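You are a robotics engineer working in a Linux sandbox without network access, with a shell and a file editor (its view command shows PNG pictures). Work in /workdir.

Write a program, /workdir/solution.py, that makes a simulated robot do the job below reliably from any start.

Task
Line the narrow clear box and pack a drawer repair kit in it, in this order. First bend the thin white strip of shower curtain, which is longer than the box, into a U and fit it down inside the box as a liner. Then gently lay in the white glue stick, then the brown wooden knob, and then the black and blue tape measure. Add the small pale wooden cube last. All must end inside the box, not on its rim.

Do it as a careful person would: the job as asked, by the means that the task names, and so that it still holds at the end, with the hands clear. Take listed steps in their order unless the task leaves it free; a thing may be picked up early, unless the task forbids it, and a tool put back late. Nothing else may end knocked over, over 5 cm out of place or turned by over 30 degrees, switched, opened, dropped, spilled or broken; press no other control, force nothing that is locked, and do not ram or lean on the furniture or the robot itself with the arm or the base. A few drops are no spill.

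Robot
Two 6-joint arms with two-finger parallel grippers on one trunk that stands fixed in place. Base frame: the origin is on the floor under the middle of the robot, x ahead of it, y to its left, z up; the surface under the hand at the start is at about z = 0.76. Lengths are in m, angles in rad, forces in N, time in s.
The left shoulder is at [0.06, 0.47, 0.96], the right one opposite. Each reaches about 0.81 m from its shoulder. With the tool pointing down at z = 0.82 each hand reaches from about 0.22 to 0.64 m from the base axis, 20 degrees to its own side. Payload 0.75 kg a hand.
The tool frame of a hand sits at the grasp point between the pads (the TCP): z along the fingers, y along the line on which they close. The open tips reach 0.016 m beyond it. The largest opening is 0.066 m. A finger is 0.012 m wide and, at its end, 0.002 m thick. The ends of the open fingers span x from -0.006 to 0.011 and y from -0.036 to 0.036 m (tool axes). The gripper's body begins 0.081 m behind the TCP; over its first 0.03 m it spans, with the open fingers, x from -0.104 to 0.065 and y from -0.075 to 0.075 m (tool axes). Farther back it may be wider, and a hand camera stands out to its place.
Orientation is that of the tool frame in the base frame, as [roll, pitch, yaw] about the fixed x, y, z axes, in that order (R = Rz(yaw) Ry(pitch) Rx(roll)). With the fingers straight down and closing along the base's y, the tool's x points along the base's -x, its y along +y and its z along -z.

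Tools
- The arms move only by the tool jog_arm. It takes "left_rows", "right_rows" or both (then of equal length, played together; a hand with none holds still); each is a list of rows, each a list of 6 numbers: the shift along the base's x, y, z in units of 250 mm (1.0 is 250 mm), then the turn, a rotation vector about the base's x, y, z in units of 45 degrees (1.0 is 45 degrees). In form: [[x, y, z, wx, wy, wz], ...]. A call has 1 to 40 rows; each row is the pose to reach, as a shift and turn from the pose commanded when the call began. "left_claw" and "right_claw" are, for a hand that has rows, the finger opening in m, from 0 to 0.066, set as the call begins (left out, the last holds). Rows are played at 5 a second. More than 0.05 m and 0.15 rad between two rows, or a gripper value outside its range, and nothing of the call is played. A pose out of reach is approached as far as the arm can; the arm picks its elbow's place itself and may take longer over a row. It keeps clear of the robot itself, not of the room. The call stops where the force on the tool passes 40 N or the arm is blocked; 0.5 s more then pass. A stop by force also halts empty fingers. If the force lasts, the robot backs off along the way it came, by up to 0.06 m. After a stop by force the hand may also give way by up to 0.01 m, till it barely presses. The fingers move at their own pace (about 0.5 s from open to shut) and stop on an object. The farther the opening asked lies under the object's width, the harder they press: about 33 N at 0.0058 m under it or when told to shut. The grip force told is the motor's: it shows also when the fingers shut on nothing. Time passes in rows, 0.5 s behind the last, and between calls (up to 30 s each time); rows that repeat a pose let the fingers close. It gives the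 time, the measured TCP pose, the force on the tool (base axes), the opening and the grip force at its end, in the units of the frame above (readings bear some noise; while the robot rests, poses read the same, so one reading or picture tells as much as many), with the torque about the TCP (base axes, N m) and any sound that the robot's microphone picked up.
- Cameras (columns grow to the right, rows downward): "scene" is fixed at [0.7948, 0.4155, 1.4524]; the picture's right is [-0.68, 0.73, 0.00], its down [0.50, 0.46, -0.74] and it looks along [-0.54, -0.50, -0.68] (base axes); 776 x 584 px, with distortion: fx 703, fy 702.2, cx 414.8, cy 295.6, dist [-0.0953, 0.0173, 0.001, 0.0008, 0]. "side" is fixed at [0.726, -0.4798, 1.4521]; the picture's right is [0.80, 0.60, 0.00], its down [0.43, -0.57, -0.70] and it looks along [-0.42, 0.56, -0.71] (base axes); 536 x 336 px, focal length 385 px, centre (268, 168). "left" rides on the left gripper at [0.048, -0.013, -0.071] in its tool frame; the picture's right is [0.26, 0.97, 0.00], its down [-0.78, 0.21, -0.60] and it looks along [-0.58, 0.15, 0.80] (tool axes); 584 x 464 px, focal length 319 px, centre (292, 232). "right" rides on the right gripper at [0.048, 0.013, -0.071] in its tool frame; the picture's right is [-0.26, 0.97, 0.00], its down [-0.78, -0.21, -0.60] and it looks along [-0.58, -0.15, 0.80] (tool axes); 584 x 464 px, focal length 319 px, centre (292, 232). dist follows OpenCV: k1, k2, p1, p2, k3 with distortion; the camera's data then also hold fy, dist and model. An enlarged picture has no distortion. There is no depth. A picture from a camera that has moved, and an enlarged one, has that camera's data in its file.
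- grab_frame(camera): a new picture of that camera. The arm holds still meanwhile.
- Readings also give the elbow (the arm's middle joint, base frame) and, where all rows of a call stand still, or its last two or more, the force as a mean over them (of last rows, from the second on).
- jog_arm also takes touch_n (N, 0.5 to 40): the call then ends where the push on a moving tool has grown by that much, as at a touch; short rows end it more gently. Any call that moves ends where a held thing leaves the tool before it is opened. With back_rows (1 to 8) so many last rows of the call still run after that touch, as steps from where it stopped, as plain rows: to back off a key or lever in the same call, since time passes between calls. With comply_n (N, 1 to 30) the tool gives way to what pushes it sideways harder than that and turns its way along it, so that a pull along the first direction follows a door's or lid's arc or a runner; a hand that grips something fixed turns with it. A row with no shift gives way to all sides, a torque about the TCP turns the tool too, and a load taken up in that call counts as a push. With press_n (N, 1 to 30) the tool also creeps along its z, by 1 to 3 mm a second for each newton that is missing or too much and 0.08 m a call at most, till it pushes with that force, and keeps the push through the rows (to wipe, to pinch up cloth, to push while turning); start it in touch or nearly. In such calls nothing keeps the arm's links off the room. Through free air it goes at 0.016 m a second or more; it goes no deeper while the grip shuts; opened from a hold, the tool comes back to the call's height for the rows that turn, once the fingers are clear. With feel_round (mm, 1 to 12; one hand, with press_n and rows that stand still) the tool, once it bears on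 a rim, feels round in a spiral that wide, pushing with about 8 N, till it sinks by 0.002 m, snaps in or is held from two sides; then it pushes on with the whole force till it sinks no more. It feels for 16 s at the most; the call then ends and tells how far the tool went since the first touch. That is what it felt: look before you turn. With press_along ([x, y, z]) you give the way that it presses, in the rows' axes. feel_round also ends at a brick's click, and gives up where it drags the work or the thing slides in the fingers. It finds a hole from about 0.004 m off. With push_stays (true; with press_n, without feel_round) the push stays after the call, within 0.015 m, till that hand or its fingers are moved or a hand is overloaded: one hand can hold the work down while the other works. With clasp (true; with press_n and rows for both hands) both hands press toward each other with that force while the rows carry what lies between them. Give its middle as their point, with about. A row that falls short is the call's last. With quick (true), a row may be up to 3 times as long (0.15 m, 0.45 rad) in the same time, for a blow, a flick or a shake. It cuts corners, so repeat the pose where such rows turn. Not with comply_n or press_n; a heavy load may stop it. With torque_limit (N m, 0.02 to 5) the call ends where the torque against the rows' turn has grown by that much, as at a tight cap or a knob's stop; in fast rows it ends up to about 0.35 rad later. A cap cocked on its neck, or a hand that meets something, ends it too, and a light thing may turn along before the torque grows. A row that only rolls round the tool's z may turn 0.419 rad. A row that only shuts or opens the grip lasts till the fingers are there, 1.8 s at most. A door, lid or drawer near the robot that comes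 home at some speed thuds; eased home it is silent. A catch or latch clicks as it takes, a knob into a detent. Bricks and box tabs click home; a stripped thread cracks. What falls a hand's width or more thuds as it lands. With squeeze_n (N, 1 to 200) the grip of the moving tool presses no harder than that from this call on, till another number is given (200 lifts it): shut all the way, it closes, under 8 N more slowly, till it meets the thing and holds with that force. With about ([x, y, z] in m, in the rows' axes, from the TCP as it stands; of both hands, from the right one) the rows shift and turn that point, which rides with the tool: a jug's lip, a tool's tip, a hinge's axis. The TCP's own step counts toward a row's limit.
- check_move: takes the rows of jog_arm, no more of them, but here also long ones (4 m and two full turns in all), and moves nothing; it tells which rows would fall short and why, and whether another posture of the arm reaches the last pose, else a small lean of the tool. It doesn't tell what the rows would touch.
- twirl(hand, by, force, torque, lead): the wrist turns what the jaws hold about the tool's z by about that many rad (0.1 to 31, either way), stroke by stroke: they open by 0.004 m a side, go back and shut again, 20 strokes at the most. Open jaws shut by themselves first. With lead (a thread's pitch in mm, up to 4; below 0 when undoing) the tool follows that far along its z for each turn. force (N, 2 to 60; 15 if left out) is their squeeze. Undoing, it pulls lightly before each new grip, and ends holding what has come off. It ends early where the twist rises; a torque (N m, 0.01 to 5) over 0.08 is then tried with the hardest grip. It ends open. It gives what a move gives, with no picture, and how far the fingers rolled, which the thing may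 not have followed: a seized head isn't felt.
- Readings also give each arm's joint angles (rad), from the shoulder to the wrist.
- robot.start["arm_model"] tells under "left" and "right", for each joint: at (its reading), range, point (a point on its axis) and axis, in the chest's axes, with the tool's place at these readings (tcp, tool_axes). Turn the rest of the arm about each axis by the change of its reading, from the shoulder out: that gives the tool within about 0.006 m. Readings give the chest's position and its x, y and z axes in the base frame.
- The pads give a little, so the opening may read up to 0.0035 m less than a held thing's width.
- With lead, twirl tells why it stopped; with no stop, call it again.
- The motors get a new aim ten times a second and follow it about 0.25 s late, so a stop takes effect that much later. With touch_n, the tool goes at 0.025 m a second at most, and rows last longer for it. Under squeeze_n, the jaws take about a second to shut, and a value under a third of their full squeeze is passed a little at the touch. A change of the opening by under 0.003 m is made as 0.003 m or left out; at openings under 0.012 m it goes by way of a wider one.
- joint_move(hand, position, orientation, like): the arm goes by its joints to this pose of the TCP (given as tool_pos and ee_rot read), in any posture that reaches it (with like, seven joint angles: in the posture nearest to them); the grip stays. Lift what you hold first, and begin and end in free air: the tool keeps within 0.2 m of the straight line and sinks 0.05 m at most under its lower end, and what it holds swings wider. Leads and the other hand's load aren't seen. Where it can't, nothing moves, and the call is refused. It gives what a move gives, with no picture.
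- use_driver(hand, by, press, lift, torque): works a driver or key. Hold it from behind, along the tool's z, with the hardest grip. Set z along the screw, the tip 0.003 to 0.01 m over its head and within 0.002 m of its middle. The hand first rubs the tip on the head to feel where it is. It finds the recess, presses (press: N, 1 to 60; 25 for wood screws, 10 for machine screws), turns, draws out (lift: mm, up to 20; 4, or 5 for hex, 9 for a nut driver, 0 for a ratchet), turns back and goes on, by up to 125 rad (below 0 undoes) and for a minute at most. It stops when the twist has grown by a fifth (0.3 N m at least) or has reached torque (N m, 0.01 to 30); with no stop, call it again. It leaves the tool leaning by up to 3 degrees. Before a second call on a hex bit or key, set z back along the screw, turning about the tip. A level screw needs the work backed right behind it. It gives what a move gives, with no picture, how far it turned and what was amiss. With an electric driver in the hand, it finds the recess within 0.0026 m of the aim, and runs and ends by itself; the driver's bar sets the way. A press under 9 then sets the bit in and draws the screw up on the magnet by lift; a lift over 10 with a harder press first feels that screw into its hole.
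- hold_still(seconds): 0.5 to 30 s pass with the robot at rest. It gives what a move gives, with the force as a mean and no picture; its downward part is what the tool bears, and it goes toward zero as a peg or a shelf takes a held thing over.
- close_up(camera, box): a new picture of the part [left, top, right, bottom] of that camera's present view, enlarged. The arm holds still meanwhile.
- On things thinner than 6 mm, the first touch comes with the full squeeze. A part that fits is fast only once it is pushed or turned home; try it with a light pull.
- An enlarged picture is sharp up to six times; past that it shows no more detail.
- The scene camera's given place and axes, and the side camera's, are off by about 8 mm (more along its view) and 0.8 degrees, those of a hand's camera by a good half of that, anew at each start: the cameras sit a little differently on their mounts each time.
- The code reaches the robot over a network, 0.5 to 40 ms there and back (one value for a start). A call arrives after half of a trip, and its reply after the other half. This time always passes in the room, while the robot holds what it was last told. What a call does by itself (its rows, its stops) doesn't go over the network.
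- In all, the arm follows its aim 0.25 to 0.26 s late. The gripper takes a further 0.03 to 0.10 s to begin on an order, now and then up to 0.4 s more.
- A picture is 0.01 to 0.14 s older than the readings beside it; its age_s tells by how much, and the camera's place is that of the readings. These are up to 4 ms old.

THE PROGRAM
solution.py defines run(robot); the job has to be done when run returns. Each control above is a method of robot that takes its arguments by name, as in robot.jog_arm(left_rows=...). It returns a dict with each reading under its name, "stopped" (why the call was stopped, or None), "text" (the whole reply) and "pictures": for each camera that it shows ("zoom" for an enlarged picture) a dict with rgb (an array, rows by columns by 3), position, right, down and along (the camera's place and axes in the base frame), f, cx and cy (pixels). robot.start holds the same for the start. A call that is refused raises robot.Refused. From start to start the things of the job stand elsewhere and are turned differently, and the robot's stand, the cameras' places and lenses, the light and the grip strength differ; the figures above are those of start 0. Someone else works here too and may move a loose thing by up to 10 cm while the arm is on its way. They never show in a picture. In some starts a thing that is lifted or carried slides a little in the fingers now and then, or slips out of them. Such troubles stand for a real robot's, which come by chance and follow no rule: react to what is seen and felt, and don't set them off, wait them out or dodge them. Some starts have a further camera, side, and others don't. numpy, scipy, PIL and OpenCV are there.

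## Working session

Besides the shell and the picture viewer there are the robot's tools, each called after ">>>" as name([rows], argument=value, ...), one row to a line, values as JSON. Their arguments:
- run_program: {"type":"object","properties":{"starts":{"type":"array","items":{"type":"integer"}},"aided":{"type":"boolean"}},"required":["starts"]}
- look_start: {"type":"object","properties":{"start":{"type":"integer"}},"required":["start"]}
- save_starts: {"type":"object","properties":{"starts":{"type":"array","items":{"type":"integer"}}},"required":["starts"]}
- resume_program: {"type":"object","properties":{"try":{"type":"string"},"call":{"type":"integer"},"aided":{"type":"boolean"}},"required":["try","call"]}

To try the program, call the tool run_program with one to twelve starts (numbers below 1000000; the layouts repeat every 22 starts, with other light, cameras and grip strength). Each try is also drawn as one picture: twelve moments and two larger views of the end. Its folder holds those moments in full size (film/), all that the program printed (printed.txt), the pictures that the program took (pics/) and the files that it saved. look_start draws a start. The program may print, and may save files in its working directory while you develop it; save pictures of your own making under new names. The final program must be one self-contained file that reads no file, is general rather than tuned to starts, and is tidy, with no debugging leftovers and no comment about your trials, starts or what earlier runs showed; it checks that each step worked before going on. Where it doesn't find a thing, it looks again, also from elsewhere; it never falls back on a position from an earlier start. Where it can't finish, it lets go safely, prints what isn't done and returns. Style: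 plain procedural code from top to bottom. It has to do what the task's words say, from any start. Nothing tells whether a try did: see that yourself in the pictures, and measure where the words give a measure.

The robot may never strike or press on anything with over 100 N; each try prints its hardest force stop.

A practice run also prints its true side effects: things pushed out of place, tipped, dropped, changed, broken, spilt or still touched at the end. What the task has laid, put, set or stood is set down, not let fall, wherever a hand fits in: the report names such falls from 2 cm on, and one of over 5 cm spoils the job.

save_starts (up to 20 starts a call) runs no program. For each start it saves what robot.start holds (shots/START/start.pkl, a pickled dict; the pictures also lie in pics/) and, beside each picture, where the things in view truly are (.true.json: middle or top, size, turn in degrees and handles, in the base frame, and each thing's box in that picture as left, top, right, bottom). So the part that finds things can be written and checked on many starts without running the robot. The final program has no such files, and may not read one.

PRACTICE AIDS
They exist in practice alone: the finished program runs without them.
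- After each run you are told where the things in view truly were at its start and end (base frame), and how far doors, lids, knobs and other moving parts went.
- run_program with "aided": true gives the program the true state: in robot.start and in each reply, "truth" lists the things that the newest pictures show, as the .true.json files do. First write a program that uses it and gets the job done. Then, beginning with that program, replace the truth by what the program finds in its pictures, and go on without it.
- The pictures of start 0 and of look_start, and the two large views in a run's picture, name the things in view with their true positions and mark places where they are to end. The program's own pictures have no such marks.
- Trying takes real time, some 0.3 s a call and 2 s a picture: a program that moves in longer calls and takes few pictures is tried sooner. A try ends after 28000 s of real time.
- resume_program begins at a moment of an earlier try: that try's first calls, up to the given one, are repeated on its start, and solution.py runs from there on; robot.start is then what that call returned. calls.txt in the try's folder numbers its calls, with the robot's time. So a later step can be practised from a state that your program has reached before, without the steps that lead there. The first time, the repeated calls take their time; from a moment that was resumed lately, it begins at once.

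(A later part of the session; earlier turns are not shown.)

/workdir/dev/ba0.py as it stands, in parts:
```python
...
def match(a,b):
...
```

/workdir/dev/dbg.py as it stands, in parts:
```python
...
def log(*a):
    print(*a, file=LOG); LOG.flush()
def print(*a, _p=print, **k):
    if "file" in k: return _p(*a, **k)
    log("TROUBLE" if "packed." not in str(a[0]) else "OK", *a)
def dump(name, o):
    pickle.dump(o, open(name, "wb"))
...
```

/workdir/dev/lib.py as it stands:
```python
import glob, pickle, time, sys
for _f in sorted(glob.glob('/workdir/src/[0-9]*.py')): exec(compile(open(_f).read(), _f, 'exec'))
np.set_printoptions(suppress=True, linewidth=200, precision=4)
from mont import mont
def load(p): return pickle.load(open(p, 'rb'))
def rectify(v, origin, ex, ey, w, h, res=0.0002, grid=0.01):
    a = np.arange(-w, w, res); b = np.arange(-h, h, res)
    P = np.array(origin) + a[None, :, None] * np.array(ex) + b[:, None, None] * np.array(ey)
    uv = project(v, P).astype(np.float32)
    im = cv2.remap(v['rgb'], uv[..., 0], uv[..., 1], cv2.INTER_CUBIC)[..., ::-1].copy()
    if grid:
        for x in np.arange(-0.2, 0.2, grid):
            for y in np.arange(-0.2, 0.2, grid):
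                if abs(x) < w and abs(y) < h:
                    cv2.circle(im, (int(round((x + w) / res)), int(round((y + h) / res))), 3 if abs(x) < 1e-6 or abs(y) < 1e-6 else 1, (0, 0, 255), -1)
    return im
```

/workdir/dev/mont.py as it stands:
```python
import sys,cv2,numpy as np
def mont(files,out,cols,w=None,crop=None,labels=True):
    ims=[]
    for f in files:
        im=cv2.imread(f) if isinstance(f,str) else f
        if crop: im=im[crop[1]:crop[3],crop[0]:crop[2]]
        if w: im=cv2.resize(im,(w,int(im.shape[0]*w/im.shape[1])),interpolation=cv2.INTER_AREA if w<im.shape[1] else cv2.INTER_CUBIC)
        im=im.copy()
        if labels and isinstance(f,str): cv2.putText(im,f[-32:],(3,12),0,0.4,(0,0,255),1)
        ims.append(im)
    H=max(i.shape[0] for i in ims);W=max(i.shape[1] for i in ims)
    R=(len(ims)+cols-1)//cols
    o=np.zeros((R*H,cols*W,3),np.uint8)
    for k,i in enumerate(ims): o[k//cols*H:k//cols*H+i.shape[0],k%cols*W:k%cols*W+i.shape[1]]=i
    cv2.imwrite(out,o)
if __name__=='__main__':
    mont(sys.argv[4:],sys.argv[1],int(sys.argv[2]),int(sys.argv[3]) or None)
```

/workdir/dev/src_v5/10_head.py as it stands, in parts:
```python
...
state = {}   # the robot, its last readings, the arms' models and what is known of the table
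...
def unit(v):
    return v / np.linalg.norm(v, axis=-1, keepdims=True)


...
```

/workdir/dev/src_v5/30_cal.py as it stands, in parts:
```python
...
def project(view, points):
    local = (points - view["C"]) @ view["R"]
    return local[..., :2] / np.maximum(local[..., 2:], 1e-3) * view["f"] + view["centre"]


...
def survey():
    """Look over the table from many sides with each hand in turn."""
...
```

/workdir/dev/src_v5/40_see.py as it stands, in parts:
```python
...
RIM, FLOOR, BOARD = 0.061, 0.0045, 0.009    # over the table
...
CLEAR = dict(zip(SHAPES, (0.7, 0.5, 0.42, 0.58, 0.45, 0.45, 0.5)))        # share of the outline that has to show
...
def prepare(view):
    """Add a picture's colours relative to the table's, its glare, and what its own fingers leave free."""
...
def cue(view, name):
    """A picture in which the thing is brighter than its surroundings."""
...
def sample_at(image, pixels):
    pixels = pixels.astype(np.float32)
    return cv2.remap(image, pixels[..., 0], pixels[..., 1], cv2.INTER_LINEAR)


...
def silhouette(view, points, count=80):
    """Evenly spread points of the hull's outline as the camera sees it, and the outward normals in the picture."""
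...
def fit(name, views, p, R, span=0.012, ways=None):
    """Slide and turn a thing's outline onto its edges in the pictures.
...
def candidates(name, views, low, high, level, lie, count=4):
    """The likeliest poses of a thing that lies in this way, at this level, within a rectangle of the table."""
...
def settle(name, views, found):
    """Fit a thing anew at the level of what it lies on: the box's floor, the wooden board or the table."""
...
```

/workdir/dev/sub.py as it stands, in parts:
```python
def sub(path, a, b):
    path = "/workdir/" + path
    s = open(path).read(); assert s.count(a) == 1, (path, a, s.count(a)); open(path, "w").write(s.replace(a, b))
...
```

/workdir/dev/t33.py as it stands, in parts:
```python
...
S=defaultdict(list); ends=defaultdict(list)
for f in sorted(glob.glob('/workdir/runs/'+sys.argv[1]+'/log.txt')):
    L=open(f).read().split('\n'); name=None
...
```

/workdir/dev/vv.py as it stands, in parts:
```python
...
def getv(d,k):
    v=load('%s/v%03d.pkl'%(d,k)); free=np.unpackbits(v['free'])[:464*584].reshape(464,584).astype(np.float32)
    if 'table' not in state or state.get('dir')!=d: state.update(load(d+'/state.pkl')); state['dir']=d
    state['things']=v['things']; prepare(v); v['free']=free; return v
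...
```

View /workdir/runs/056_start182/film.png

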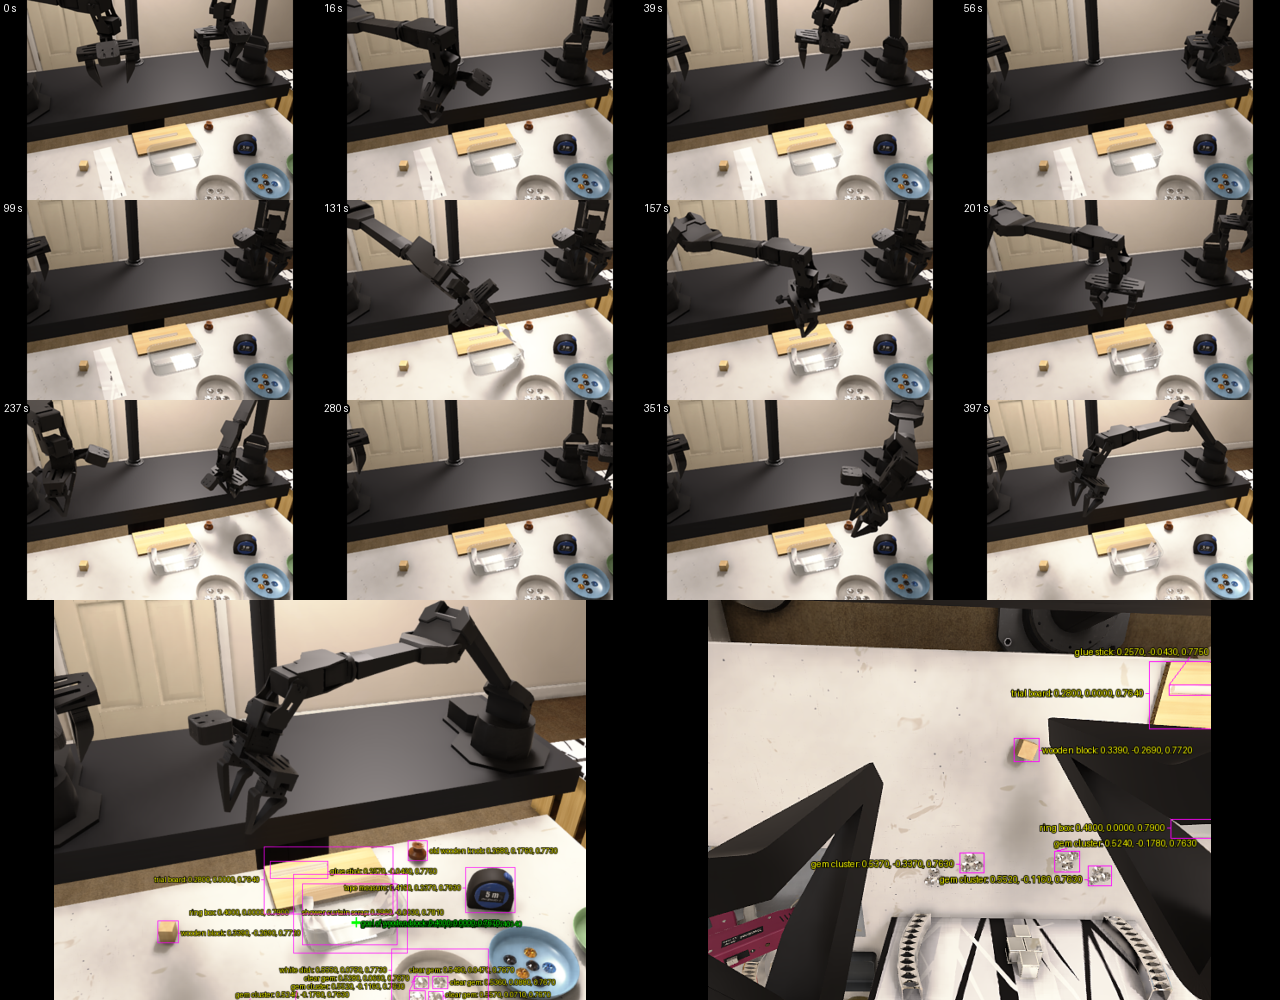

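```bash
cd /workdir && cat src/40_see.py src/60_track.py; cat dev/vv.py
```

```text
# ---------------------------------------------------------------- finding things

def ring(length, width, corner, height):
    """A level rectangle with round corners, as points all round."""
    angle = (np.repeat(np.arange(4), 7) + np.tile(np.linspace(0, 1, 7), 4)) * np.pi / 2
    centre = np.repeat([[1, 1], [-1, 1], [-1, -1], [1, -1]], 7, axis=0) * [length / 2 - corner, width / 2 - corner]
    return np.c_[centre + corner * np.c_[np.cos(angle), np.sin(angle)], np.full(28, height)]


def disc(radius, height):
    return ring(2 * radius, 2 * radius, radius, height)


RIM, FLOOR, BOARD = 0.061, 0.0045, 0.009    # over the table
TAPE_FACE = np.vstack([disc(0.0345, 0.0145).clip([-1, -0.032, -1]), disc(0.028, 0.0172),    # round, on a square base
                       [(end * x, y, 0.0145) for end in (-1, 1) for x, y in ((0.0355, -0.028), (0.0315, -0.032))]])
SHAPES = {    # points whose hull is the thing at rest: x along it, z up from what it lies on
    "box": np.vstack([ring(0.162, 0.090, 0.025, 0.0565), ring(0.161, 0.089, 0.025, 0.0595)]),
    "strip": ring(0.208, 0.060, 0.0, 0.001),
    "folded strip": ring(0.08, 0.060, 0.0, 0.004),
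    "stick": np.vstack([disc(0.0055, end)[:, ::-1] for end in (-0.05, 0.05)]) + 0.0055 * UP,
    "knob": np.vstack([disc(0.010, 0.0), disc(0.0155, 0.004), disc(0.016, 0.010), disc(0.011, 0.027)]),
    "tape": np.vstack([TAPE_FACE[:, [0, 2, 1]] * [1, side, 1] for side in (-1, 1)]) + 0.032 * UP,
    "cube": np.vstack([ring(0.022, 0.022, 0.0, 0.0), ring(0.022, 0.022, 0.0, 0.024)])}
STRIPS = ("strip", "folded strip")
FALLEN = dict(knob=turn([0, 1.83, 0]), tape=turn([np.pi / 2, 0, 0]))      # how these lie when they have toppled
STEP = dict(zip(SHAPES, (0.03, 0.05, 0.05, 0.1, 0.4, 0.4, 0.4)))          # a plain edge in each thing's cue
CLEAR = dict(zip(SHAPES, (0.7, 0.5, 0.42, 0.58, 0.45, 0.45, 0.5)))        # share of the outline that has to show


def finger(side, opening):
    """Points whose hull is one finger, in the tool frame."""
    levels = ((0.0, -0.002, 0.009, 0.002), (0.052, -0.021, 0.018, 0.024), (0.075, -0.030, 0.027, 0.028))
    return np.array([(x, side * (opening / 2 + y), TIP[2] - up)
                     for up, back, front, thick in levels for x in (back, front) for y in (0.0, thick)])


def hide(view, points, margin=5):
    """Mark the part of a picture that the hull of these points covers."""
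    points = points[(points - view["C"]) @ view["R"][:, 2] > 0.005]
    if len(points) > 2:
        outline = cv2.convexHull(project(view, points).clip(-8000, 8000).astype(np.int32))
        cv2.fillConvexPoly(view["free"], outline, 0.0)
        cv2.polylines(view["free"], [outline], True, 0.0, 2 * margin)


def prepare(view):
    """Add a picture's colours relative to the table's, its glare, and what its own fingers leave free."""
    p, R, _ = forward(state[view["hand"]], view["q"] + state[view["hand"]]["error"][:6])
    view["free"] = np.ones(view["rgb"].shape[:2], np.float32)
    for side in (-1, 1):
        hide(view, p + finger(side, view["gap"]) @ R.T)
    rgb = view["rgb"].astype(np.float32) + 8
    sample = rgb[view["free"] > 0][::7]
    sample = sample[sample.max(axis=1) > 0.6 * np.percentile(sample.max(axis=1), 90)]
    tint = np.ptp(np.log(sample), axis=1)
    view["colour"] = np.log(rgb / np.median(sample[tint <= np.percentile(tint, 20) + 0.08], axis=0)).astype(np.float32)
    view["glare"] = cv2.GaussianBlur((view["rgb"].min(axis=2) > 247).astype(np.float32), (0, 0), 1)
    return view


def cue(view, name):
    """A picture in which the thing is brighter than its surroundings."""
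    red, green, blue = cv2.split(view["colour"])
    if name == "box" or name in STRIPS:
        return (red + green + blue) / 3
    if name == "stick":
        return blue
    if name == "knob":
        like = np.minimum(red - green - 0.3, green - blue + 0.1)
    elif name == "cube":
        like = np.minimum(np.minimum(red - blue - 0.22, 0.35 - red + green), green + 1.1)
    else:
        like = np.maximum(-0.9 - np.maximum(red, green), blue - green - 0.3)
    return (0.5 + 4 * like).clip(0, 1)


def sample_at(image, pixels):
    pixels = pixels.astype(np.float32)
    return cv2.remap(image, pixels[..., 0], pixels[..., 1], cv2.INTER_LINEAR)


def smooth(image, free, sigma):
    """Blur a picture, leaving out what is in the way."""
    return cv2.GaussianBlur(image * free, (0, 0), sigma) / (cv2.GaussianBlur(free, (0, 0), sigma) + 1e-6)


def silhouette(view, points, count=80):
    """Evenly spread points of the hull's outline as the camera sees it, and the outward normals in the picture."""
    order = cv2.convexHull(project(view, points).astype(np.float32), returnPoints=False)[:, 0]
    corners = points[np.r_[order, order[0]]]
    arc = np.r_[0, np.linalg.norm(np.diff(corners, axis=0), axis=1).cumsum()]
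    at = (np.arange(count) + 0.5) / count * arc[-1]
    along = unit(np.diff(project(view, corners), axis=0)[np.searchsorted(arc, at) - 1] + 1e-9)
    return np.array([np.interp(at, arc, corners[:, k]) for k in range(3)]).T, along[:, ::-1] * [1, -1]


def edge_scores(name, views, cues, p, R, shifts, turns, size):
    """How well the outline, moved in each of these ways, lies on edges of that size, and how much of it is seen;
    each for the thing's +x, +y, -x and -y side."""
    score, seen = np.zeros((2, len(shifts), 4))
    for view, image in zip(views, cues):
        points, normals = silhouette(view, p + SHAPES[name] @ R.T)
        pixels = project(view, (points - p) @ turns.transpose(0, 2, 1) + p + shifts[:, None])
        wide = np.clip(size * view["f"] / np.linalg.norm(p - view["C"]), 1.3, 12)
        image = smooth(image, view["free"], 0.6 * wide)
        tangents = normals[:, ::-1] * [1, -1]
        ends = [pixels + wide * way for way in (-normals, normals, tangents, -tangents)]
        inside, outside, ahead, behind = (sample_at(image, end) for end in ends)
        free = sample_at(view["free"], ends[0]) * sample_at(view["free"], ends[1])
        step = inside - outside
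        if name in STRIPS:   # white on a table that is white with glare can't show
            free = free * (1 - sample_at(view["glare"], ends[1]))
        if name == "box":    # the clear rim shows as a step either way or as a thin dark line
            step = np.maximum(np.abs(step), 2 * (inside + outside - 2 * sample_at(image, pixels)))
            free = free * (1 - np.prod([sample_at(view["glare"], each) for each in (pixels, *ends[:2])], axis=0))
        step = np.sign(step) * np.maximum(np.abs(step) - np.abs(ahead - behind), 0)
        local = ((points - p) @ R)[:, :2] / SHAPES[name][:, :2].max(axis=0)
        sides = np.eye(4)[np.c_[local, -local].argmax(axis=1)] / len(points)
        score += (free * np.tanh(step / STEP[name])) @ sides
        seen += free @ sides
    return score, seen


def fit(name, views, p, R, span=0.012, ways=None):
    """Slide and turn a thing's outline onto its edges in the pictures.

    The ways are twists (shift, turn); left out, it moves as on a table. The result holds the pose, how clear the
    edges are (0 to 1) in all and on each side, and how many outlines' worth of them were in view."""
    if ways is None:
        ways = np.eye(6)[[0, 1] if name == "knob" and abs(R[2, 2]) > 0.9 else [0, 1, 5]]
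    ways = ways * np.repeat([1.0, 0.7 / np.linalg.norm(SHAPES[name][:, :2], axis=1).max()], 3)
    grid = np.array(list(itertools.product((0, -1, 1, -2, 2, -3, 3), repeat=len(ways)))) @ ways
    views = [view for view in views
             if sample_at(view["free"], project(view, silhouette(view, p + SHAPES[name] @ R.T)[0])[None]).mean() > 0.1]
    cues = [cue(view, name) for view in views]
    for size in np.geomspace(span / 3, {"strip": 0.0008, "folded strip": 0.002}.get(name, 0.0002), 5):
        shifts, turns = size * grid[:, :3], turn(size * grid[:, 3:])
        score, seen = edge_scores(name, views, cues, p, R, shifts, turns, size * 0.7)
        best = np.argmax(score.sum(axis=1) - 0.002 * np.linalg.norm(grid[:, :3], axis=1))
        p, R = p + shifts[best], turns[best] @ R
    score, seen = score[best], seen[best]
    return dict(p=p, R=R, clear=score.sum() / (seen.sum() + 0.05), sides=score / (seen + 0.03), seen=seen.sum())


def candidates(name, views, low, high, level, lie, count=4):
    """The likeliest poses of a thing that lies in this way, at this level, within a rectangle of the table."""
    cell = 0.002
    points = SHAPES[name] @ lie.T
    foot = np.r_[points[:, :2].mean(axis=0), points[:, 2].min() - SHAPES[name][:, 2].min()]
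    points = points - foot
    places = np.stack(np.meshgrid(*(np.arange(a - 0.11, b + 0.11, cell) for a, b in zip(low, high)),
                                  [level + points[:, 2].mean()], indexing="ij"), axis=-1)[:, :, 0]
    total, weight = np.zeros((2,) + places.shape[:2], np.float32)
    for view in views:
        pixels = project(view, places)
        free = cv2.erode(sample_at(view["free"], pixels), np.ones((3, 3)))
        flat = sample_at(smooth(cue(view, name), view["free"], 0.8), pixels)
        if name == "box" or name in STRIPS:
            blind = sample_at(view["glare"], pixels) * free + 1 - free
            free *= 1 - cv2.morphologyEx(blind, cv2.MORPH_OPEN, np.ones((41, 41)))
        if name in STRIPS:
            free *= cv2.erode((flat > -0.5).astype(np.float32), np.ones((5, 5)))
        if name == "box":
            flat = np.tanh(np.hypot(*np.gradient(flat)) / (0.5 * STEP[name]))
        elif name == "stick" or name in STRIPS:
            flat = np.tanh((flat - smooth(flat, free, 3)) / (0.3 * STEP[name]))
        total += flat * free
        weight += free
    total /= weight + 0.3
    best, yaws = np.full((2,) + total.shape, -np.inf)
    reach = int(np.linalg.norm(points[:, :2], axis=1).max() / cell) + 10
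    for yaw in np.arange(0, np.pi if lie[2, 2] > 0.9 else 2 * np.pi, 4.0 / (reach - 10)):
        corners = (points @ turn(yaw * UP).T)[:, 1::-1] / cell + reach
        shape = np.zeros((2 * reach + 1,) * 2, np.float32)
        cv2.fillConvexPoly(shape, cv2.convexHull((16 * corners).astype(np.int32)), 1.0, shift=4)
        if name == "box":
            shape = np.hypot(*np.gradient(cv2.GaussianBlur(shape, (0, 0), 1)))
        shape -= cv2.GaussianBlur(shape, (0, 0), 4)
        across = np.tensordot(heading(yaw + np.pi / 2)[:2], np.indices(shape.shape) - reach, 1)
        score = np.minimum(*(cv2.filter2D(total, -1, shape * (side * across > 0)) for side in (-1, 1)))
        best, yaws = np.maximum(best, score), np.where(score > best, yaw, yaws)
    inside = np.all((places[..., :2] >= low) & (places[..., :2] <= high), axis=-1)
    peaks = np.argwhere(inside & (best == ndimage.maximum_filter(best, 9)))
    peaks = peaks[np.argsort(-best[tuple(peaks.T)])[:count]]
    quarters = np.arange(1 if lie[2, 2] > 0.9 else 4) * np.pi / 2      # toppled things look much alike when turned
    poses = [(np.r_[places[i, j, :2], level], turn((yaws[i, j] + more) * UP)) for i, j in peaks for more in quarters]
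    return [(p - R @ foot, R @ lie) for p, R in poses]


def body(name, thing):
    """The points of a thing's shape in the base frame."""
    return thing["p"] + SHAPES[name] @ thing["R"].T


def middle(name, thing):
    return body(name, thing).mean(axis=0)


def over_box(point):
    box = state["things"].get("box")
    return box is not None and np.all(np.abs((point - box["p"]) @ box["R"])[:2] < [0.07, 0.035])


def settle(name, views, found):
    """Fit a thing anew at the level of what it lies on: the box's floor, the wooden board or the table."""
    points, centre, level = body(name, found), middle(name, found), state["table"]
    if name == "box" or name in STRIPS:
        return found
    if over_box(centre):
        level += FLOOR
    else:
        around = points + 0.008 * unit((points - centre) * [1, 1, 0] + 1e-9)
        around[:, 2] = level + BOARD
        pixels = [project(view, around)[None] for view in views]
        wood = sum(np.sum((sample_at(cue(view, "cube"), each) - 0.5) * sample_at(view["free"], each))
                   for view, each in zip(views, pixels))
        level += BOARD * (wood > 0)
    lift = level - points[:, 2].min()
    return fit(name, views, found["p"] + lift * UP, found["R"]) if abs(lift) > 0.001 else found


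def shows(name, found, share=1.0):
    """Whether a fit is clear enough to be believed."""
    return found["clear"] > share * CLEAR[name] and found["seen"] > 0.2


def whole(name, found, ends=max):
    """Whether one of a long thing's ends (or, with min, each) shows besides its edges: plain edges are all over."""
    return name not in (*STRIPS, "stick") or min(*found["sides"][1::2], ends(found["sides"][::2])) > 0.25


def merit(found):
    return found["clear"] * found["seen"] / (found["seen"] + 0.3)


def find(name, views, low=(0.2, -0.56), high=(0.6, 0.46)):
    """The thing's pose within a rectangle of the table, or None where these pictures don't show it."""
    levels = state["table"] + np.array([0.0, BOARD] if name == "stick" else [0.0])
    lies = [np.eye(3), FALLEN[name]] if name in FALLEN else [np.eye(3)]
    fits = [fit(name, views, p, R) for level in levels for lie in lies
            for p, R in candidates(name, views, low, high, level, lie)]
    fits = [settle(name, views, found) for found in fits if found["clear"] > 0.8 * CLEAR[name]]
    ends = min if name == "stick" else max
    fits = [found for found in fits if shows(name, found) and whole(name, found, ends) and found["seen"] > 1.2]
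    return max(fits, key=merit, default=None)


# ---------------------------------------------------------------- moving about and keeping track

def other(hand):
    return HANDS[1 - HANDS.index(hand)]


def go(hand, p, R, **options):
    """Move, and see that the arm got there and that what is held is still in the fingers.

    A move that ended early is taken up again, unless the hand met something."""
    for _ in range(4):
        stopped, held = move(hand, p, R, **options) or "", state["held"]
        if held and gap(held["hand"]) < 0.75 * held["width"]:
            state["held"], state["things"][held["name"]] = None, dict(held["home"], p=tool_pose(held["hand"])[0])
            grip(held["hand"], held["width"] + 0.02)
            raise Trouble("the %s slipped out of the fingers" % held["name"])
        friction = "force" in stopped and read_joints(hand)[2] < 0.8     # it reads as a great force in a stretched arm
        if not (friction or "left the tool" in stopped or stopped == "out of reach"):
            break
    if stopped:
        raise Trouble("the %s arm was stopped: %s" % (hand, stopped))


def within_reach(hand, p, R):
    """This place of the tool, drawn toward the shoulder as far as the arm needs to reach it."""
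    inward = unit((state[hand]["point"][0] - p) * [1, 1, 0])
    return next((at for at in p + np.arange(0, 0.1, 0.01)[:, None] * inward if posture(hand, at, R) is not None), p)


def rise(hand, height=TRAVEL):
    """Lift the fingertips to that height, along the fingers at first."""
    at, axes = tool_pose(hand)
    for level, way in ((min(height, 0.075), way_out(axes)), (height, UP)):
        lift = raised(at, axes, level)[2] - at[2]
        if lift > 0.01:
            at = within_reach(hand, at + lift * way / max(way[2], 0.8), axes)
            go(hand, at, axes, step=0.015)


def travel(hand, p, R, **options):
    """Go to a pose by way of a height that clears everything on the table."""
    rise(hand)
    go(hand, within_reach(hand, raised(p, R), R), R, **options)


def viewpoint(target, yaw, height, slant, lean=0.0):
    """The tool's pose from which its camera looks down on a target from that side."""
    return (np.r_[target[:2], state["table"] + height] + heading(yaw) * ((height + 0.04) * np.tan(slant) - 0.048),
            tool_axes(yaw, lean))


def stand_by(hand, work):
    """Put the free hand out of the other's way, where it has the box in view."""
    box = state["things"]["box"]["p"]
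    y = SIDE[hand] * (max(SIDE[hand] * work[1], SIDE[hand] * box[1], -0.03) + 0.27)
    p = np.array([np.clip(box[0] - 0.03, 0.34, 0.42), y, state["table"] + 0.27])
    if np.linalg.norm(tool_pose(hand)[0] - p) > 0.03:
        travel(hand, p, tool_axes(np.arctan2(*(p - box)[1::-1])), claw=OPEN)


def look(hand):
    """A picture for finding things in, with the other hand marked as in the way."""
    view = prepare(take_picture(hand))
    p, R = tool_pose(other(hand))
    corners = np.reshape(BODY, (-1, 3))
    wrist = np.vstack([corners, corners * [-0.3, -1, 1], disc(0.05, -0.26)])
    for part in (finger(-1, gap(other(hand))), finger(1, gap(other(hand))), wrist):
        hide(view, p + part @ R.T)
    return view


def without(views, things):
    """The same pictures with these things marked as in the way."""
    views = [dict(view, free=view["free"].copy()) for view in views]
    for view, (name, thing) in itertools.product(views, things.items()):
        hide(view, body(name, thing))
    return views


def carried(thing, old, new):
    """A thing's pose after what it rides on has gone from one pose to another."""
    R = new["R"] @ old["R"].T
    return dict(thing, p=new["p"] + R @ (thing["p"] - old["p"]), R=R @ thing["R"])


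def note(name, found):
    """Keep a thing's pose; what lies in the box moves with it."""
    things = state["things"]
    if name == "box" and name in things:
        if found["R"][:, 0] @ things[name]["R"][:, 0] < 0:
            found = dict(found, R=found["R"] @ turn(np.pi * UP))
        for packed in state["packed"]:
            things[packed] = carried(things[packed], things[name], found)
    things[name] = found


def still_there(name, views):
    """Whether the pictures show a thing about where it was; its pose is brought up to date."""
    things = state["things"]
    if name == "box":
        views = without(views, {each: things[each] for each in TURNS if each in things})
    stays, moved = (fit(name, views, things[name]["p"], things[name]["R"], span) for span in (0.0025, 0.012))
    found = moved if moved["clear"] > stays["clear"] + 0.05 and shows(name, moved) else stays
    there = shows(name, found, 0.75) and whole(name, found)
    if there:
        note(name, found)
    return there


def look_round(hand, target):
    """Pictures of a place on the table from those sides that this hand can reach."""
    views = []
    for yaw in SIDE[hand] * np.array([0.5, 1.2, 1.9, 2.6]):
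        for p, R in (viewpoint(target, yaw, 0.2, 0.55), viewpoint(target, yaw, 0.2, 0.85, 0.5)):
            if p[0] > 0.22 and strain(hand, p, R) < 8 and np.linalg.norm(p - tool_pose(other(hand))[0]) > 0.22:
                try:
                    travel(hand, p, R, claw=OPEN)
                except Trouble as trouble:
                    print("Looking round:", trouble)
                views.append(look(hand))
                break
    return views


def search(name, hands=HANDS, shapes=()):
    """Look for a thing with one hand after the other, first round where it last was, then all over the table.

    It may have any of these shapes (left out, its own). Returns the one in which it was found."""
    last = state["things"].get(name, dict(p=np.array([0.4, 0.0, 0.0])))["p"]
    lanes = sorted((-0.35, -0.12, 0.12, 0.35), key=lambda y: abs(y - last[1]))
    targets = [last] + [np.array([0.38, y, 0.0]) for y in lanes]
    views = []
    for target in targets:
        for hand in sorted(hands, key=lambda each: -SIDE[each] * target[1]):
            if other(hand) in hands:
                travel(other(hand), *survey_pose(other(hand), *SURVEY[-1]), claw=OPEN)
            new = look_round(hand, target)
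            views += new
            if not new:
                continue
            for shape in shapes or [name]:
                found = find(shape, views, last[:2] - 0.13, last[:2] + 0.13) or find(shape, views)
                if found:
                    note(shape, found)
                    return shape
    raise Trouble("the %s is not to be seen" % name)


def find_box_again(hand):
    """Draw the loaded hand back and let the free one look for the box."""
    rise(hand, 0.27 if state["held"]["name"] in STRIPS else TRAVEL)
    at, axes = tool_pose(hand)
    go(hand, np.array([0.36, at[1] + SIDE[hand] * 0.17, at[2]]), axes)
    search("box", [other(hand)])
    stand_by(other(hand), state["things"]["box"]["p"])


def inspect(hand):
    """Two pictures of the box, one of them from above by this hand; the box's pose is brought up to date."""
    box = state["things"]["box"]
    along = SIDE[hand] * np.sign(box["R"][1, 0]) * box["R"][:, 0]
    poses = [viewpoint(box["p"], np.arctan2(along[1], along[0]), 0.17, slant) for slant in (0.4, 0.55, 0.7, 0.85)]
    travel(hand, *next((pose for pose in poses if strain(hand, *pose) < 3), poses[-1]), claw=OPEN)
    views = [look(hand), look(other(hand))]
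    if not still_there("box", views):
        search("box")
    return views
from lib import *
def getv(d,k):
    v=load('%s/v%03d.pkl'%(d,k)); free=np.unpackbits(v['free'])[:464*584].reshape(464,584).astype(np.float32)
    if 'table' not in state or state.get('dir')!=d: state.update(load(d+'/state.pkl')); state['dir']=d
    state['things']=v['things']; prepare(v); v['free']=free; return v
def show(v,names=(),stretch=False,things=None):
    im=v['rgb'][...,::-1].copy()
    if stretch: im=cv2.cvtColor((128+stretch*cue(v,'strip')).clip(0,255).astype(np.uint8),cv2.COLOR_GRAY2BGR)
    for n in names:
        t=(things or v['things'])[n]
        for q in project(v,silhouette(v,t['p']+SHAPES[n]@t['R'].T,40)[0]): cv2.circle(im,tuple(np.round(q).clip(-999,9999).astype(int).tolist()),1,(0,0,255),-1)
    return im
if __name__=='__main__':
    ims=[]
    for a in sys.argv[4:]:
        d,k=a.split(':'); v=getv('/workdir/runs/'+d,int(k)); ims.append(show(v,[n for n in sys.argv[2].split(',') if n],int(sys.argv[3])))
    mont(ims,'/tmp/m.png',int(sys.argv[1]),500 if int(sys.argv[1])<4 else 390)
```

```bash
cd /workdir/dev && OMP_NUM_THREADS=1 python3 vv.py 3 "" 0 056_start182:{7,8,9,10,12,13}; ls /workdir/runs/056_start182 | head -60
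```

```text
calls.txt
film
film.png
log.txt
pics
printed.txt
solution.py
state.pkl
state_stick.pkl
state_strip.pkl
survey.pkl
v001.pkl
v002.pkl
v003.pkl
v004.pkl
v005.pkl
v006.pkl
v007.pkl
v008.pkl
v009.pkl
v010.pkl
v011.pkl
v012.pkl
v013.pkl
v014.pkl
v015.pkl
v016.pkl
v017.pkl
v018.pkl
v019.pkl
v020.pkl
v021.pkl
v022.pkl
v023.pkl
v024.pkl
v025.pkl
v026.pkl
v027.pkl
v028.pkl
v029.pkl
v030.pkl
v031.pkl
v032.pkl
v033.pkl
v034.pkl
v035.pkl
v036.pkl
v037.pkl
v038.pkl
v039.pkl
v040.pkl
v041.pkl
v042.pkl
v043.pkl
```

View /tmp/m.png

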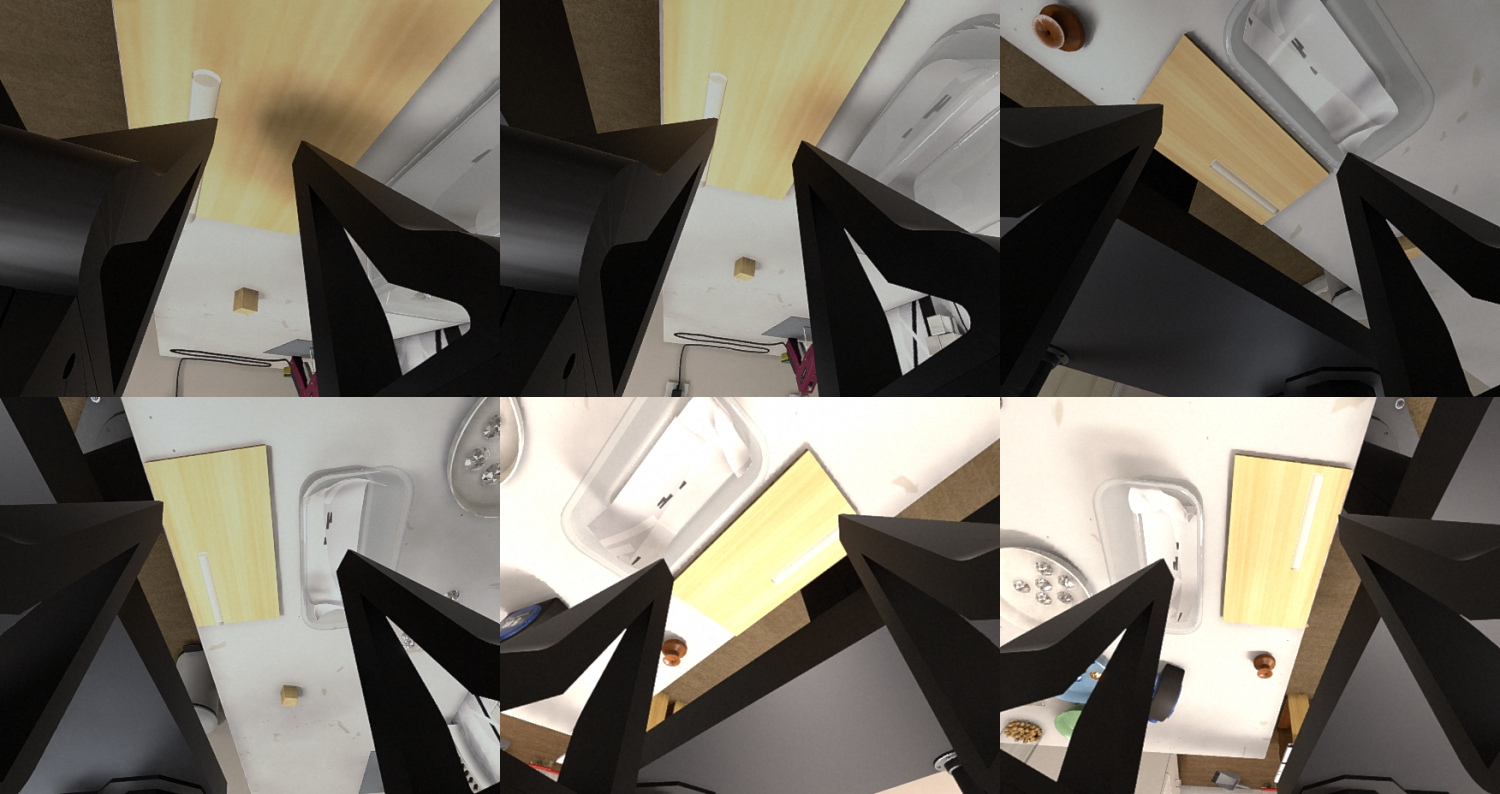

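```bash
cd /workdir/dev && cat lib.py | head -40; cat > t43.py <<'EOF'
from vv import *
d='/workdir/runs/056_start182'
for ks in ([9,10,11],[9,10,11,12,13,14],list(range(9,19))):
    V=[getv(d,k) for k in ks]
    last=V[0]['things']['stick']['p']
    print(ks,last)
    for level in state['table']+np.array([0,BOARD]):
        for p,R in candidates('stick',V,last[:2]-0.13,last[:2]+0.13,level,np.eye(3)):
            f=fit('stick',V,p,R)
            if f['clear']>0.3:
                g=settle('stick',V,f)
                print('  ',p.round(3),g['p'].round(4),'clear %.2f %.2f seen %.1f'%(f['clear'],g['clear'],g['seen']),g['sides'].round(2))
EOF
OMP_NUM_THREADS=1 python3 t43.py
```

```text
import glob, pickle, time, sys
for _f in sorted(glob.glob('/workdir/src/[0-9]*.py')): exec(compile(open(_f).read(), _f, 'exec'))
np.set_printoptions(suppress=True, linewidth=200, precision=4)
from mont import mont
def load(p): return pickle.load(open(p, 'rb'))
def rectify(v, origin, ex, ey, w, h, res=0.0002, grid=0.01):
    a = np.arange(-w, w, res); b = np.arange(-h, h, res)
    P = np.array(origin) + a[None, :, None] * np.array(ex) + b[:, None, None] * np.array(ey)
    uv = project(v, P).astype(np.float32)
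    im = cv2.remap(v['rgb'], uv[..., 0], uv[..., 1], cv2.INTER_CUBIC)[..., ::-1].copy()
    if grid:
        for x in np.arange(-0.2, 0.2, grid):
            for y in np.arange(-0.2, 0.2, grid):
                if abs(x) < w and abs(y) < h:
                    cv2.circle(im, (int(round((x + w) / res)), int(round((y + h) / res))), 3 if abs(x) < 1e-6 or abs(y) < 1e-6 else 1, (0, 0, 255), -1)
    return im
[9, 10, 11] [0.2851 0.0034 0.7686]
   [ 0.183 -0.097  0.76 ] [ 0.1913 -0.089   0.7686] clear 0.50 0.51 seen 2.0 [0.47 0.96 0.49 0.05]
   [ 0.183 -0.065  0.76 ] [ 0.1859 -0.0669  0.7596] clear 0.50 0.50 seen 1.8 [0.44 0.95 0.38 0.12]
   [0.277 0.109 0.76 ] [0.279  0.1094 0.7596] clear 0.44 0.44 seen 2.6 [ 0.01 -0.01  0.46  0.95]
   [ 0.261 -0.045  0.76 ] [ 0.2593 -0.0422  0.7596] clear 0.49 0.49 seen 3.0 [0.36 0.49 0.39 0.52]
   [0.351 0.009 0.769] [0.3495 0.0078 0.7596] clear 0.53 0.46 seen 3.0 [0.16 0.87 0.18 0.18]
   [ 0.241 -0.035  0.769] [ 0.2623 -0.0234  0.7686] clear 0.43 0.43 seen 3.0 [-0.    0.61  0.22  0.39]
   [ 0.263 -0.039  0.769] [ 0.2592 -0.0422  0.7596] clear 0.64 0.49 seen 3.0 [0.36 0.49 0.4  0.52]
[9, 10, 11, 12, 13, 14] [0.2851 0.0034 0.7686]
   [ 0.261 -0.045  0.76 ] [ 0.2627 -0.0397  0.7686] clear 0.48 0.68 seen 5.7 [0.5  0.85 0.23 0.61]
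   [0.277 0.109 0.76 ] [0.2784 0.11   0.7596] clear 0.35 0.35 seen 5.4 [ 0.12 -0.03  0.33  0.8 ]
   [ 0.233 -0.117  0.76 ] [ 0.234  -0.1116  0.7596] clear 0.32 0.32 seen 4.4 [ 0.04  0.83  0.26 -0.01]
   [0.353 0.003 0.769] [0.3493 0.0047 0.7596] clear 0.52 0.46 seen 6.0 [0.19 0.88 0.17 0.17]
   [ 0.263 -0.039  0.769] [ 0.2627 -0.0398  0.7686] clear 0.68 0.68 seen 5.7 [0.51 0.85 0.22 0.61]
[9, 10, 11, 12, 13, 14, 15, 16, 17, 18] [0.2851 0.0034 0.7686]
   [0.355 0.025 0.76 ] [0.3491 0.0269 0.7596] clear 0.44 0.44 seen 9.1 [0.19 0.9  0.19 0.11]
   [0.355 0.013 0.76 ] [0.3493 0.0151 0.7596] clear 0.44 0.44 seen 9.1 [0.18 0.91 0.19 0.1 ]
   [ 0.261 -0.045  0.76 ] [ 0.2597 -0.0443  0.7596] clear 0.44 0.44 seen 8.3 [0.29 0.52 0.34 0.43]
   [0.353 0.001 0.769] [0.3494 0.0024 0.7596] clear 0.39 0.45 seen 9.0 [0.2  0.91 0.18 0.1 ]
   [ 0.263 -0.039  0.769] [ 0.2627 -0.0396  0.7686] clear 0.57 0.57 seen 8.2 [0.46 0.75 0.04 0.53]
```

```bash
cd /workdir && grep -c "" runs/*/log.txt 2>/dev/null | wc -l; grep -H "is not where it was\|SEARCH box" runs/*/log.txt | sed 's/\/log.txt//; s/runs\///' | awk '{print $1,$(NF-5),$(NF-1)}' | awk '{print $2}' | sort | uniq -c; grep -H "stick is not where\|SEARCH stick" runs/*/log.txt | cut -c1-120; du -sh runs; df -h /workdir | tail -1
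```

```text
264
runs/024_start4/log.txt:TROUBLE the stick is not where it was
runs/024_start4/log.txt:SEARCH stick #117
runs/032_start44/log.txt:SEARCH stick #155
runs/032_start44/log.txt:SEARCH stick #165
runs/032_start45/log.txt:SEARCH stick #160
runs/032_start45/log.txt:SEARCH stick #170
runs/032_start45/log.txt:SEARCH stick #179
runs/032_start47/log.txt:TROUBLE Packing the stick: the stick is not where it was
runs/032_start47/log.txt:SEARCH stick #112
runs/032_start50/log.txt:TROUBLE Packing the stick: the stick is not where it was
runs/032_start50/log.txt:SEARCH stick #114
runs/032_start51/log.txt:TROUBLE Packing the stick: the stick is not where it was
runs/032_start51/log.txt:SEARCH stick #111
runs/032_start53/log.txt:SEARCH stick #168
runs/032_start53/log.txt:SEARCH stick #230
runs/042_start98/log.txt:TROUBLE Packing the stick: the stick is not where it was
runs/042_start98/log.txt:SEARCH stick #124
runs/042_start98/log.txt:TROUBLE Packing the stick: the stick is not where it was
runs/042_start98/log.txt:SEARCH stick #143
runs/042_start98/log.txt:TROUBLE Packing the stick: the stick is not where it was
runs/042_start98/log.txt:SEARCH stick #160
runs/042_start98/log.txt:TROUBLE Packing the stick: the stick is not where it was
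runs/042_start98/log.txt:SEARCH stick #178
runs/042_start98/log.txt:TROUBLE Packing the stick: the stick is not where it was
runs/042_start98/log.txt:SEARCH stick #196
runs/042_start98/log.txt:TROUBLE Packing the stick: the stick is not where it was
runs/042_start98/log.txt:SEARCH stick #217
runs/042_start98/log.txt:TROUBLE Packing the stick: the stick is not where it was
runs/042_start98/log.txt:SEARCH stick #234
runs/043_start117/log.txt:TROUBLE Packing the stick: the stick is not where it was
runs/043_start117/log.txt:SEARCH stick #126
runs/043_start117/log.txt:TROUBLE Packing the stick: the stick is not where it was
runs/043_start117/log.txt:SEARCH stick #155
runs/043_start98/log.txt:TROUBLE Packing the stick: the stick is not where it was
runs/043_start98/log.txt:SEARCH stick #127
runs/049_start135/log.txt:TROUBLE Packing the stick: the stick is not where it was
runs/049_start135/log.txt:SEARCH stick #135
runs/049_start138/log.txt:TROUBLE Packing the stick: the stick is not where it was
runs/049_start138/log.txt:SEARCH stick #125
runs/055_start167/log.txt:TROUBLE Packing the stick: the stick is not where it was
runs/055_start167/log.txt:SEARCH stick #137
runs/055_start172/log.txt:TROUBLE Packing the stick: the stick is not where it was
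runs/055_start172/log.txt:SEARCH stick #132
runs/056_start182/log.txt:TROUBLE Packing the stick: the stick is not where it was
runs/056_start182/log.txt:SEARCH stick #127
runs/056_start182/log.txt:SEARCH stick #167
16G	runs
/dev/vda        252G   20G   62G  24% /awk: cmd. line:1: (FILENAME=- FNR=1) fatal: attempt to access field -2
```

```bash
cd /workdir/dev && cat > t44.py <<'EOF'
from vv import *
import re
# where things were moved to by the other person
for d in sorted(glob.glob('/workdir/runs/0[3-5]*')):
    try: L=open(d+'/log.txt').read()
    except: continue
    P=re.findall(r'look (\d+) . .*? stick \[([-\d.]+), ([-\d.]+), ([-\d.]+)\] y([-\d.]+)',L)
    if not P: continue
    seen=[]
    for k,x,y,z,w in P:
        q=(float(x),float(y),float(z),float(w))
        if q[2]<0.78 and q[0]<0.36 and (not seen or np.linalg.norm(np.subtract(q[:2],seen[-1][1][:2]))>0.005): seen.append((k,q))
    if seen and (len(seen)>1 or min(np.linalg.norm(np.subtract(seen[0][1][:2],c)) for c in [(0.28,0),(0.33,-0.05),(0.33,0.05),(0.28,0.05),(0.33,0)])>0.005): print(d[14:],seen)
EOF
OMP_NUM_THREADS=1 python3 t44.py
```

```text
032_start47 [('7', (0.252, -0.012, 0.775, -168.0))]
032_start50 [('7', (0.263, -0.042, 0.775, 0.0))]
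032_start51 [('7', (0.263, -0.046, 0.775, 0.0))]
040_start73 [('8', (0.271, 0.029, 0.775, 0.0))]
042_start98 [('8', (0.262, 0.024, 0.775, -169.0))]
043_start117 [('8', (0.324, -0.039, 0.775, 0.0))]
049_start135 [('8', (0.316, -0.025, 0.775, -180.0))]
049_start138 [('7', (0.236, -0.045, 0.774, -21.0))]
055_start167 [('8', (0.31, 0.002, 0.775, -10.0))]
055_start172 [('8', (0.325, 0.087, 0.775, 0.0))]
056_start182 [('7', (0.257, -0.043, 0.775, 0.0))]
```

```bash
cd /workdir/dev && cat sub.py && cat > ed.py <<'EOF'
from sub import *
sub('src/40_see.py','''        around = points + 0.008 * unit((points - centre) * [1, 1, 0] + 1e-9)
        around[:, 2] = level + BOARD
        pixels = [project(view, around)[None] for view in views]
        wood = sum(np.sum((sample_at(cue(view, "cube"), each) - 0.5) * sample_at(view["free"], each))
                   for view, each in zip(views, pixels))
        level += BOARD * (wood > 0)
''','''        wood = 0.0
        for view in views:
            outline, normals = silhouette(view, points)
            around = (project(view, outline) + 0.008 * normals * view["f"] / np.linalg.norm(centre - view["C"]))[None]
            wood += np.sum((sample_at(cue(view, "cube"), around) - 0.5) * sample_at(view["free"], around))
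        level += BOARD * (wood > 0)
''')
EOF
python3 ed.py; cat > t45.py <<'EOF'
from vv import *
import re
from multiprocessing import Pool
def one(d):
    out=[]
    try: L=open(d+'/log.txt').read()
    except: return out
    sets=[]
    if 'survey' in sys.argv[2]:
        try:
            state.update(load(d+'/state.pkl')); state['dir']=d
            V=[prepare(v) for v in load(d+'/survey.pkl')[1]]
            v1=load(d+'/v001.pkl'); state['things']=v1['things']
            sets.append(('survey',V,np.array(v1['things']['stick']['p']),(0.2,-0.56),(0.6,0.46)))
        except Exception as e: pass
    else:
        for m in re.finditer(r'SEARCH stick #\d+\n((?:.*\n)*?)(?:SEARCH ->|TROUBLE)',L):
            ks=[];last=None
            for line in m.group(1).split('\n'):
                q=re.match(r'  look (\d+)',line)
                if q: ks.append(int(q.group(1)))
                if line.startswith('find') and ks!=last and len(ks)<12:
                    last=list(ks); V=[getv(d,k) for k in ks]
                    T=[v['truth']['glue stick'] for v in V if v['truth'] and 'glue stick' in v['truth']]
                    if T:
                        l=V[0]['things']['stick']['p'][:2]
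                        sets.append((last,V,np.array(T[0]['centre']),l-0.13,l+0.13)); sets.append((last,V,np.array(T[0]['centre']),(0.2,-0.56),(0.6,0.46)))
    for tag,V,true,low,high in sets:
        for level in state['table']+np.array([0,BOARD]):
            for p,R in candidates('stick',V,low,high,level,np.eye(3)):
                f=fit('stick',V,p,R)
                if f['clear']>0.8*CLEAR['stick']:
                    g=settle('stick',V,f)
                    out.append((d[14:],str(tag),np.linalg.norm(g['p'][:2]-true[:2]),g['p'],g['clear'],g['seen'],g['sides']))
    return out
if __name__=='__main__':
    D=sorted(glob.glob('/workdir/runs/'+sys.argv[1]))
    R=sum(Pool(8).map(one,D),[])
    pickle.dump(R,open('/tmp/t45_%s.pkl'%sys.argv[2],'wb'))
    done=set()
    for r in R:
        key=(r[0],r[1],round(r[3][0],2),round(r[3][1],2))
        if key in done: continue
        done.add(key)
        if r[4]>0.5 and r[5]>1.2 and min(r[6][1::2])>0.25 and (r[2]>0.015 or sys.argv[2]!='survey' or r[6].min()<0.4): print(r[0],r[1][:14],'TRUE ' if r[2]<0.015 else 'false',r[3].round(3),'%.2f %.1f'%r[4:6],r[6].round(2))
EOF
nproc; time OMP_NUM_THREADS=1 python3 t45.py '0[3-5]*' search
```

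```text
def sub(path, a, b):
    path = "/workdir/" + path
    s = open(path).read(); assert s.count(a) == 1, (path, a, s.count(a)); open(path, "w").write(s.replace(a, b))
def between(path, a, b, new):
    path = "/workdir/" + path
    s = open(path).read(); i = s.index(a); j = s.index(b, i) if b else len(s); open(path, "w").write(s[:i] + new + s[j:])
2
032_start47 [8, 9, 10] TRUE  [ 0.254 -0.013  0.769] 0.78 3.0 [0.47 0.88 0.67 0.76]
032_start47 [8, 9, 10] false [ 0.258 -0.029  0.769] 0.62 3.0 [0.35 0.76 0.04 0.67]
032_start50 [8, 9, 10] TRUE  [ 0.269 -0.038  0.768] 0.69 3.0 [0.67 0.9  0.11 0.6 ]
032_start51 [8, 9, 10] TRUE  [ 0.262 -0.043  0.767] 0.62 3.0 [0.63 0.83 0.03 0.53]
042_start98 [9, 10, 11] TRUE  [0.265 0.019 0.769] 0.82 3.0 [0.37 0.9  0.67 0.84]
042_start98 [9, 10, 11] TRUE  [0.262 0.037 0.769] 0.63 3.0 [-0.2   0.78  0.29  0.73]
042_start98 [13, 14, 15] TRUE  [0.267 0.021 0.769] 0.76 3.0 [0.6  0.88 0.33 0.74]
042_start98 [13, 14, 15] false [0.263 0.046 0.769] 0.57 3.0 [0.2  0.66 0.3  0.63]
042_start98 [17, 18, 19] TRUE  [0.267 0.021 0.769] 0.75 3.0 [0.58 0.88 0.32 0.73]
042_start98 [17, 18, 19] false [0.264 0.04  0.769] 0.60 3.0 [0.06 0.72 0.3  0.65]
042_start98 [21, 22, 23] TRUE  [0.267 0.021 0.769] 0.75 3.0 [0.59 0.88 0.31 0.74]
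042_start98 [21, 22, 23] false [0.27  0.003 0.769] 0.57 3.0 [ 0.31  0.75 -0.02  0.59]
042_start98 [21, 22, 23] false [0.263 0.046 0.769] 0.58 3.0 [0.24 0.66 0.3  0.62]
042_start98 [25, 26, 27] TRUE  [0.267 0.021 0.769] 0.75 3.0 [0.6  0.88 0.32 0.74]
042_start98 [25, 26, 27] false [0.263 0.046 0.769] 0.58 3.0 [0.24 0.66 0.29 0.62]
042_start98 [25, 26, 27] false [0.264 0.04  0.769] 0.59 3.0 [0.07 0.71 0.3  0.65]
042_start98 [29, 30, 31] TRUE  [0.267 0.021 0.769] 0.77 3.0 [0.62 0.89 0.32 0.76]
042_start98 [29, 30, 31] TRUE  [0.266 0.028 0.769] 0.67 3.0 [0.02 0.84 0.31 0.73]
042_start98 [29, 30, 31] false [0.27  0.003 0.769] 0.58 3.0 [ 0.31  0.76 -0.03  0.61]
042_start98 [29, 30, 31] false [0.263 0.046 0.769] 0.59 3.0 [0.22 0.66 0.3  0.65]
042_start98 [33, 34, 35] TRUE  [0.267 0.021 0.769] 0.76 3.0 [0.59 0.88 0.32 0.75]
042_start98 [33, 34, 35] TRUE  [0.266 0.027 0.769] 0.68 3.0 [0.01 0.85 0.38 0.74]
042_start98 [33, 34, 35] false [0.263 0.046 0.769] 0.58 3.0 [0.2  0.67 0.3  0.63]
043_start117 [10, 11, 12] TRUE  [ 0.321 -0.036  0.768] 0.79 3.0 [0.7  0.93 0.21 0.74]
043_start117 [10, 11, 12, 1 TRUE  [ 0.321 -0.037  0.768] 0.77 6.0 [0.61 0.95 0.38 0.7 ]
043_start117 [18, 19, 20, 2 TRUE  [ 0.321 -0.038  0.768] 0.78 4.0 [0.53 0.94 0.65 0.7 ]
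043_start98 [10, 11, 12] TRUE  [ 0.283 -0.005  0.77 ] 0.81 3.0 [0.46 0.94 0.64 0.78]
049_start135 [10, 11, 12] TRUE  [ 0.317 -0.026  0.769] 0.76 3.0 [0.44 0.93 0.7  0.64]
049_start138 [9, 10, 11] TRUE  [ 0.241 -0.041  0.767] 0.75 2.6 [0.67 0.92 0.85 0.56]
049_start138 [9, 10, 11] TRUE  [ 0.239 -0.046  0.767] 0.71 2.6 [0.39 0.92 0.74 0.57]
055_start167 [10, 11, 12] TRUE  [0.303 0.005 0.768] 0.79 3.0 [0.6  0.93 0.48 0.74]
055_start167 [10, 11, 12] TRUE  [ 0.302 -0.004  0.768] 0.67 3.0 [0.28 0.87 0.03 0.7 ]
055_start167 [10, 11, 12] TRUE  [ 0.301 -0.008  0.768] 0.63 3.0 [ 0.28  0.82 -0.01  0.68]
055_start172 [10, 11, 12] TRUE  [0.324 0.086 0.772] 0.71 3.0 [0.58 0.93 0.52 0.53]
055_start172 [10, 11, 12] false [0.345 0.032 0.763] 0.52 3.0 [0.17 0.9  0.2  0.28]
055_start172 [10, 11, 12] false [0.346 0.016 0.763] 0.51 3.0 [0.18 0.89 0.15 0.29]
055_start172 [10, 11, 12] false [0.345 0.043 0.763] 0.51 3.0 [0.15 0.9  0.21 0.26]
056_start182 [9, 10, 11] TRUE  [ 0.263 -0.04   0.769] 0.64 3.0 [ 0.62  0.83 -0.03  0.59]
056_start182 [9, 10, 11, 12 TRUE  [ 0.263 -0.04   0.769] 0.68 5.7 [0.5  0.85 0.23 0.61]
056_start182 [9, 10, 11, 12 TRUE  [ 0.263 -0.04   0.769] 0.57 8.2 [0.46 0.75 0.04 0.53]
056_start182 [19, 20, 21] false [0.181 0.451 0.76 ] 0.61 2.3 [0.61 0.93 0.33 0.32]
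real	0m50.092s
user	1m34.006s
sys	0m1.348s
```

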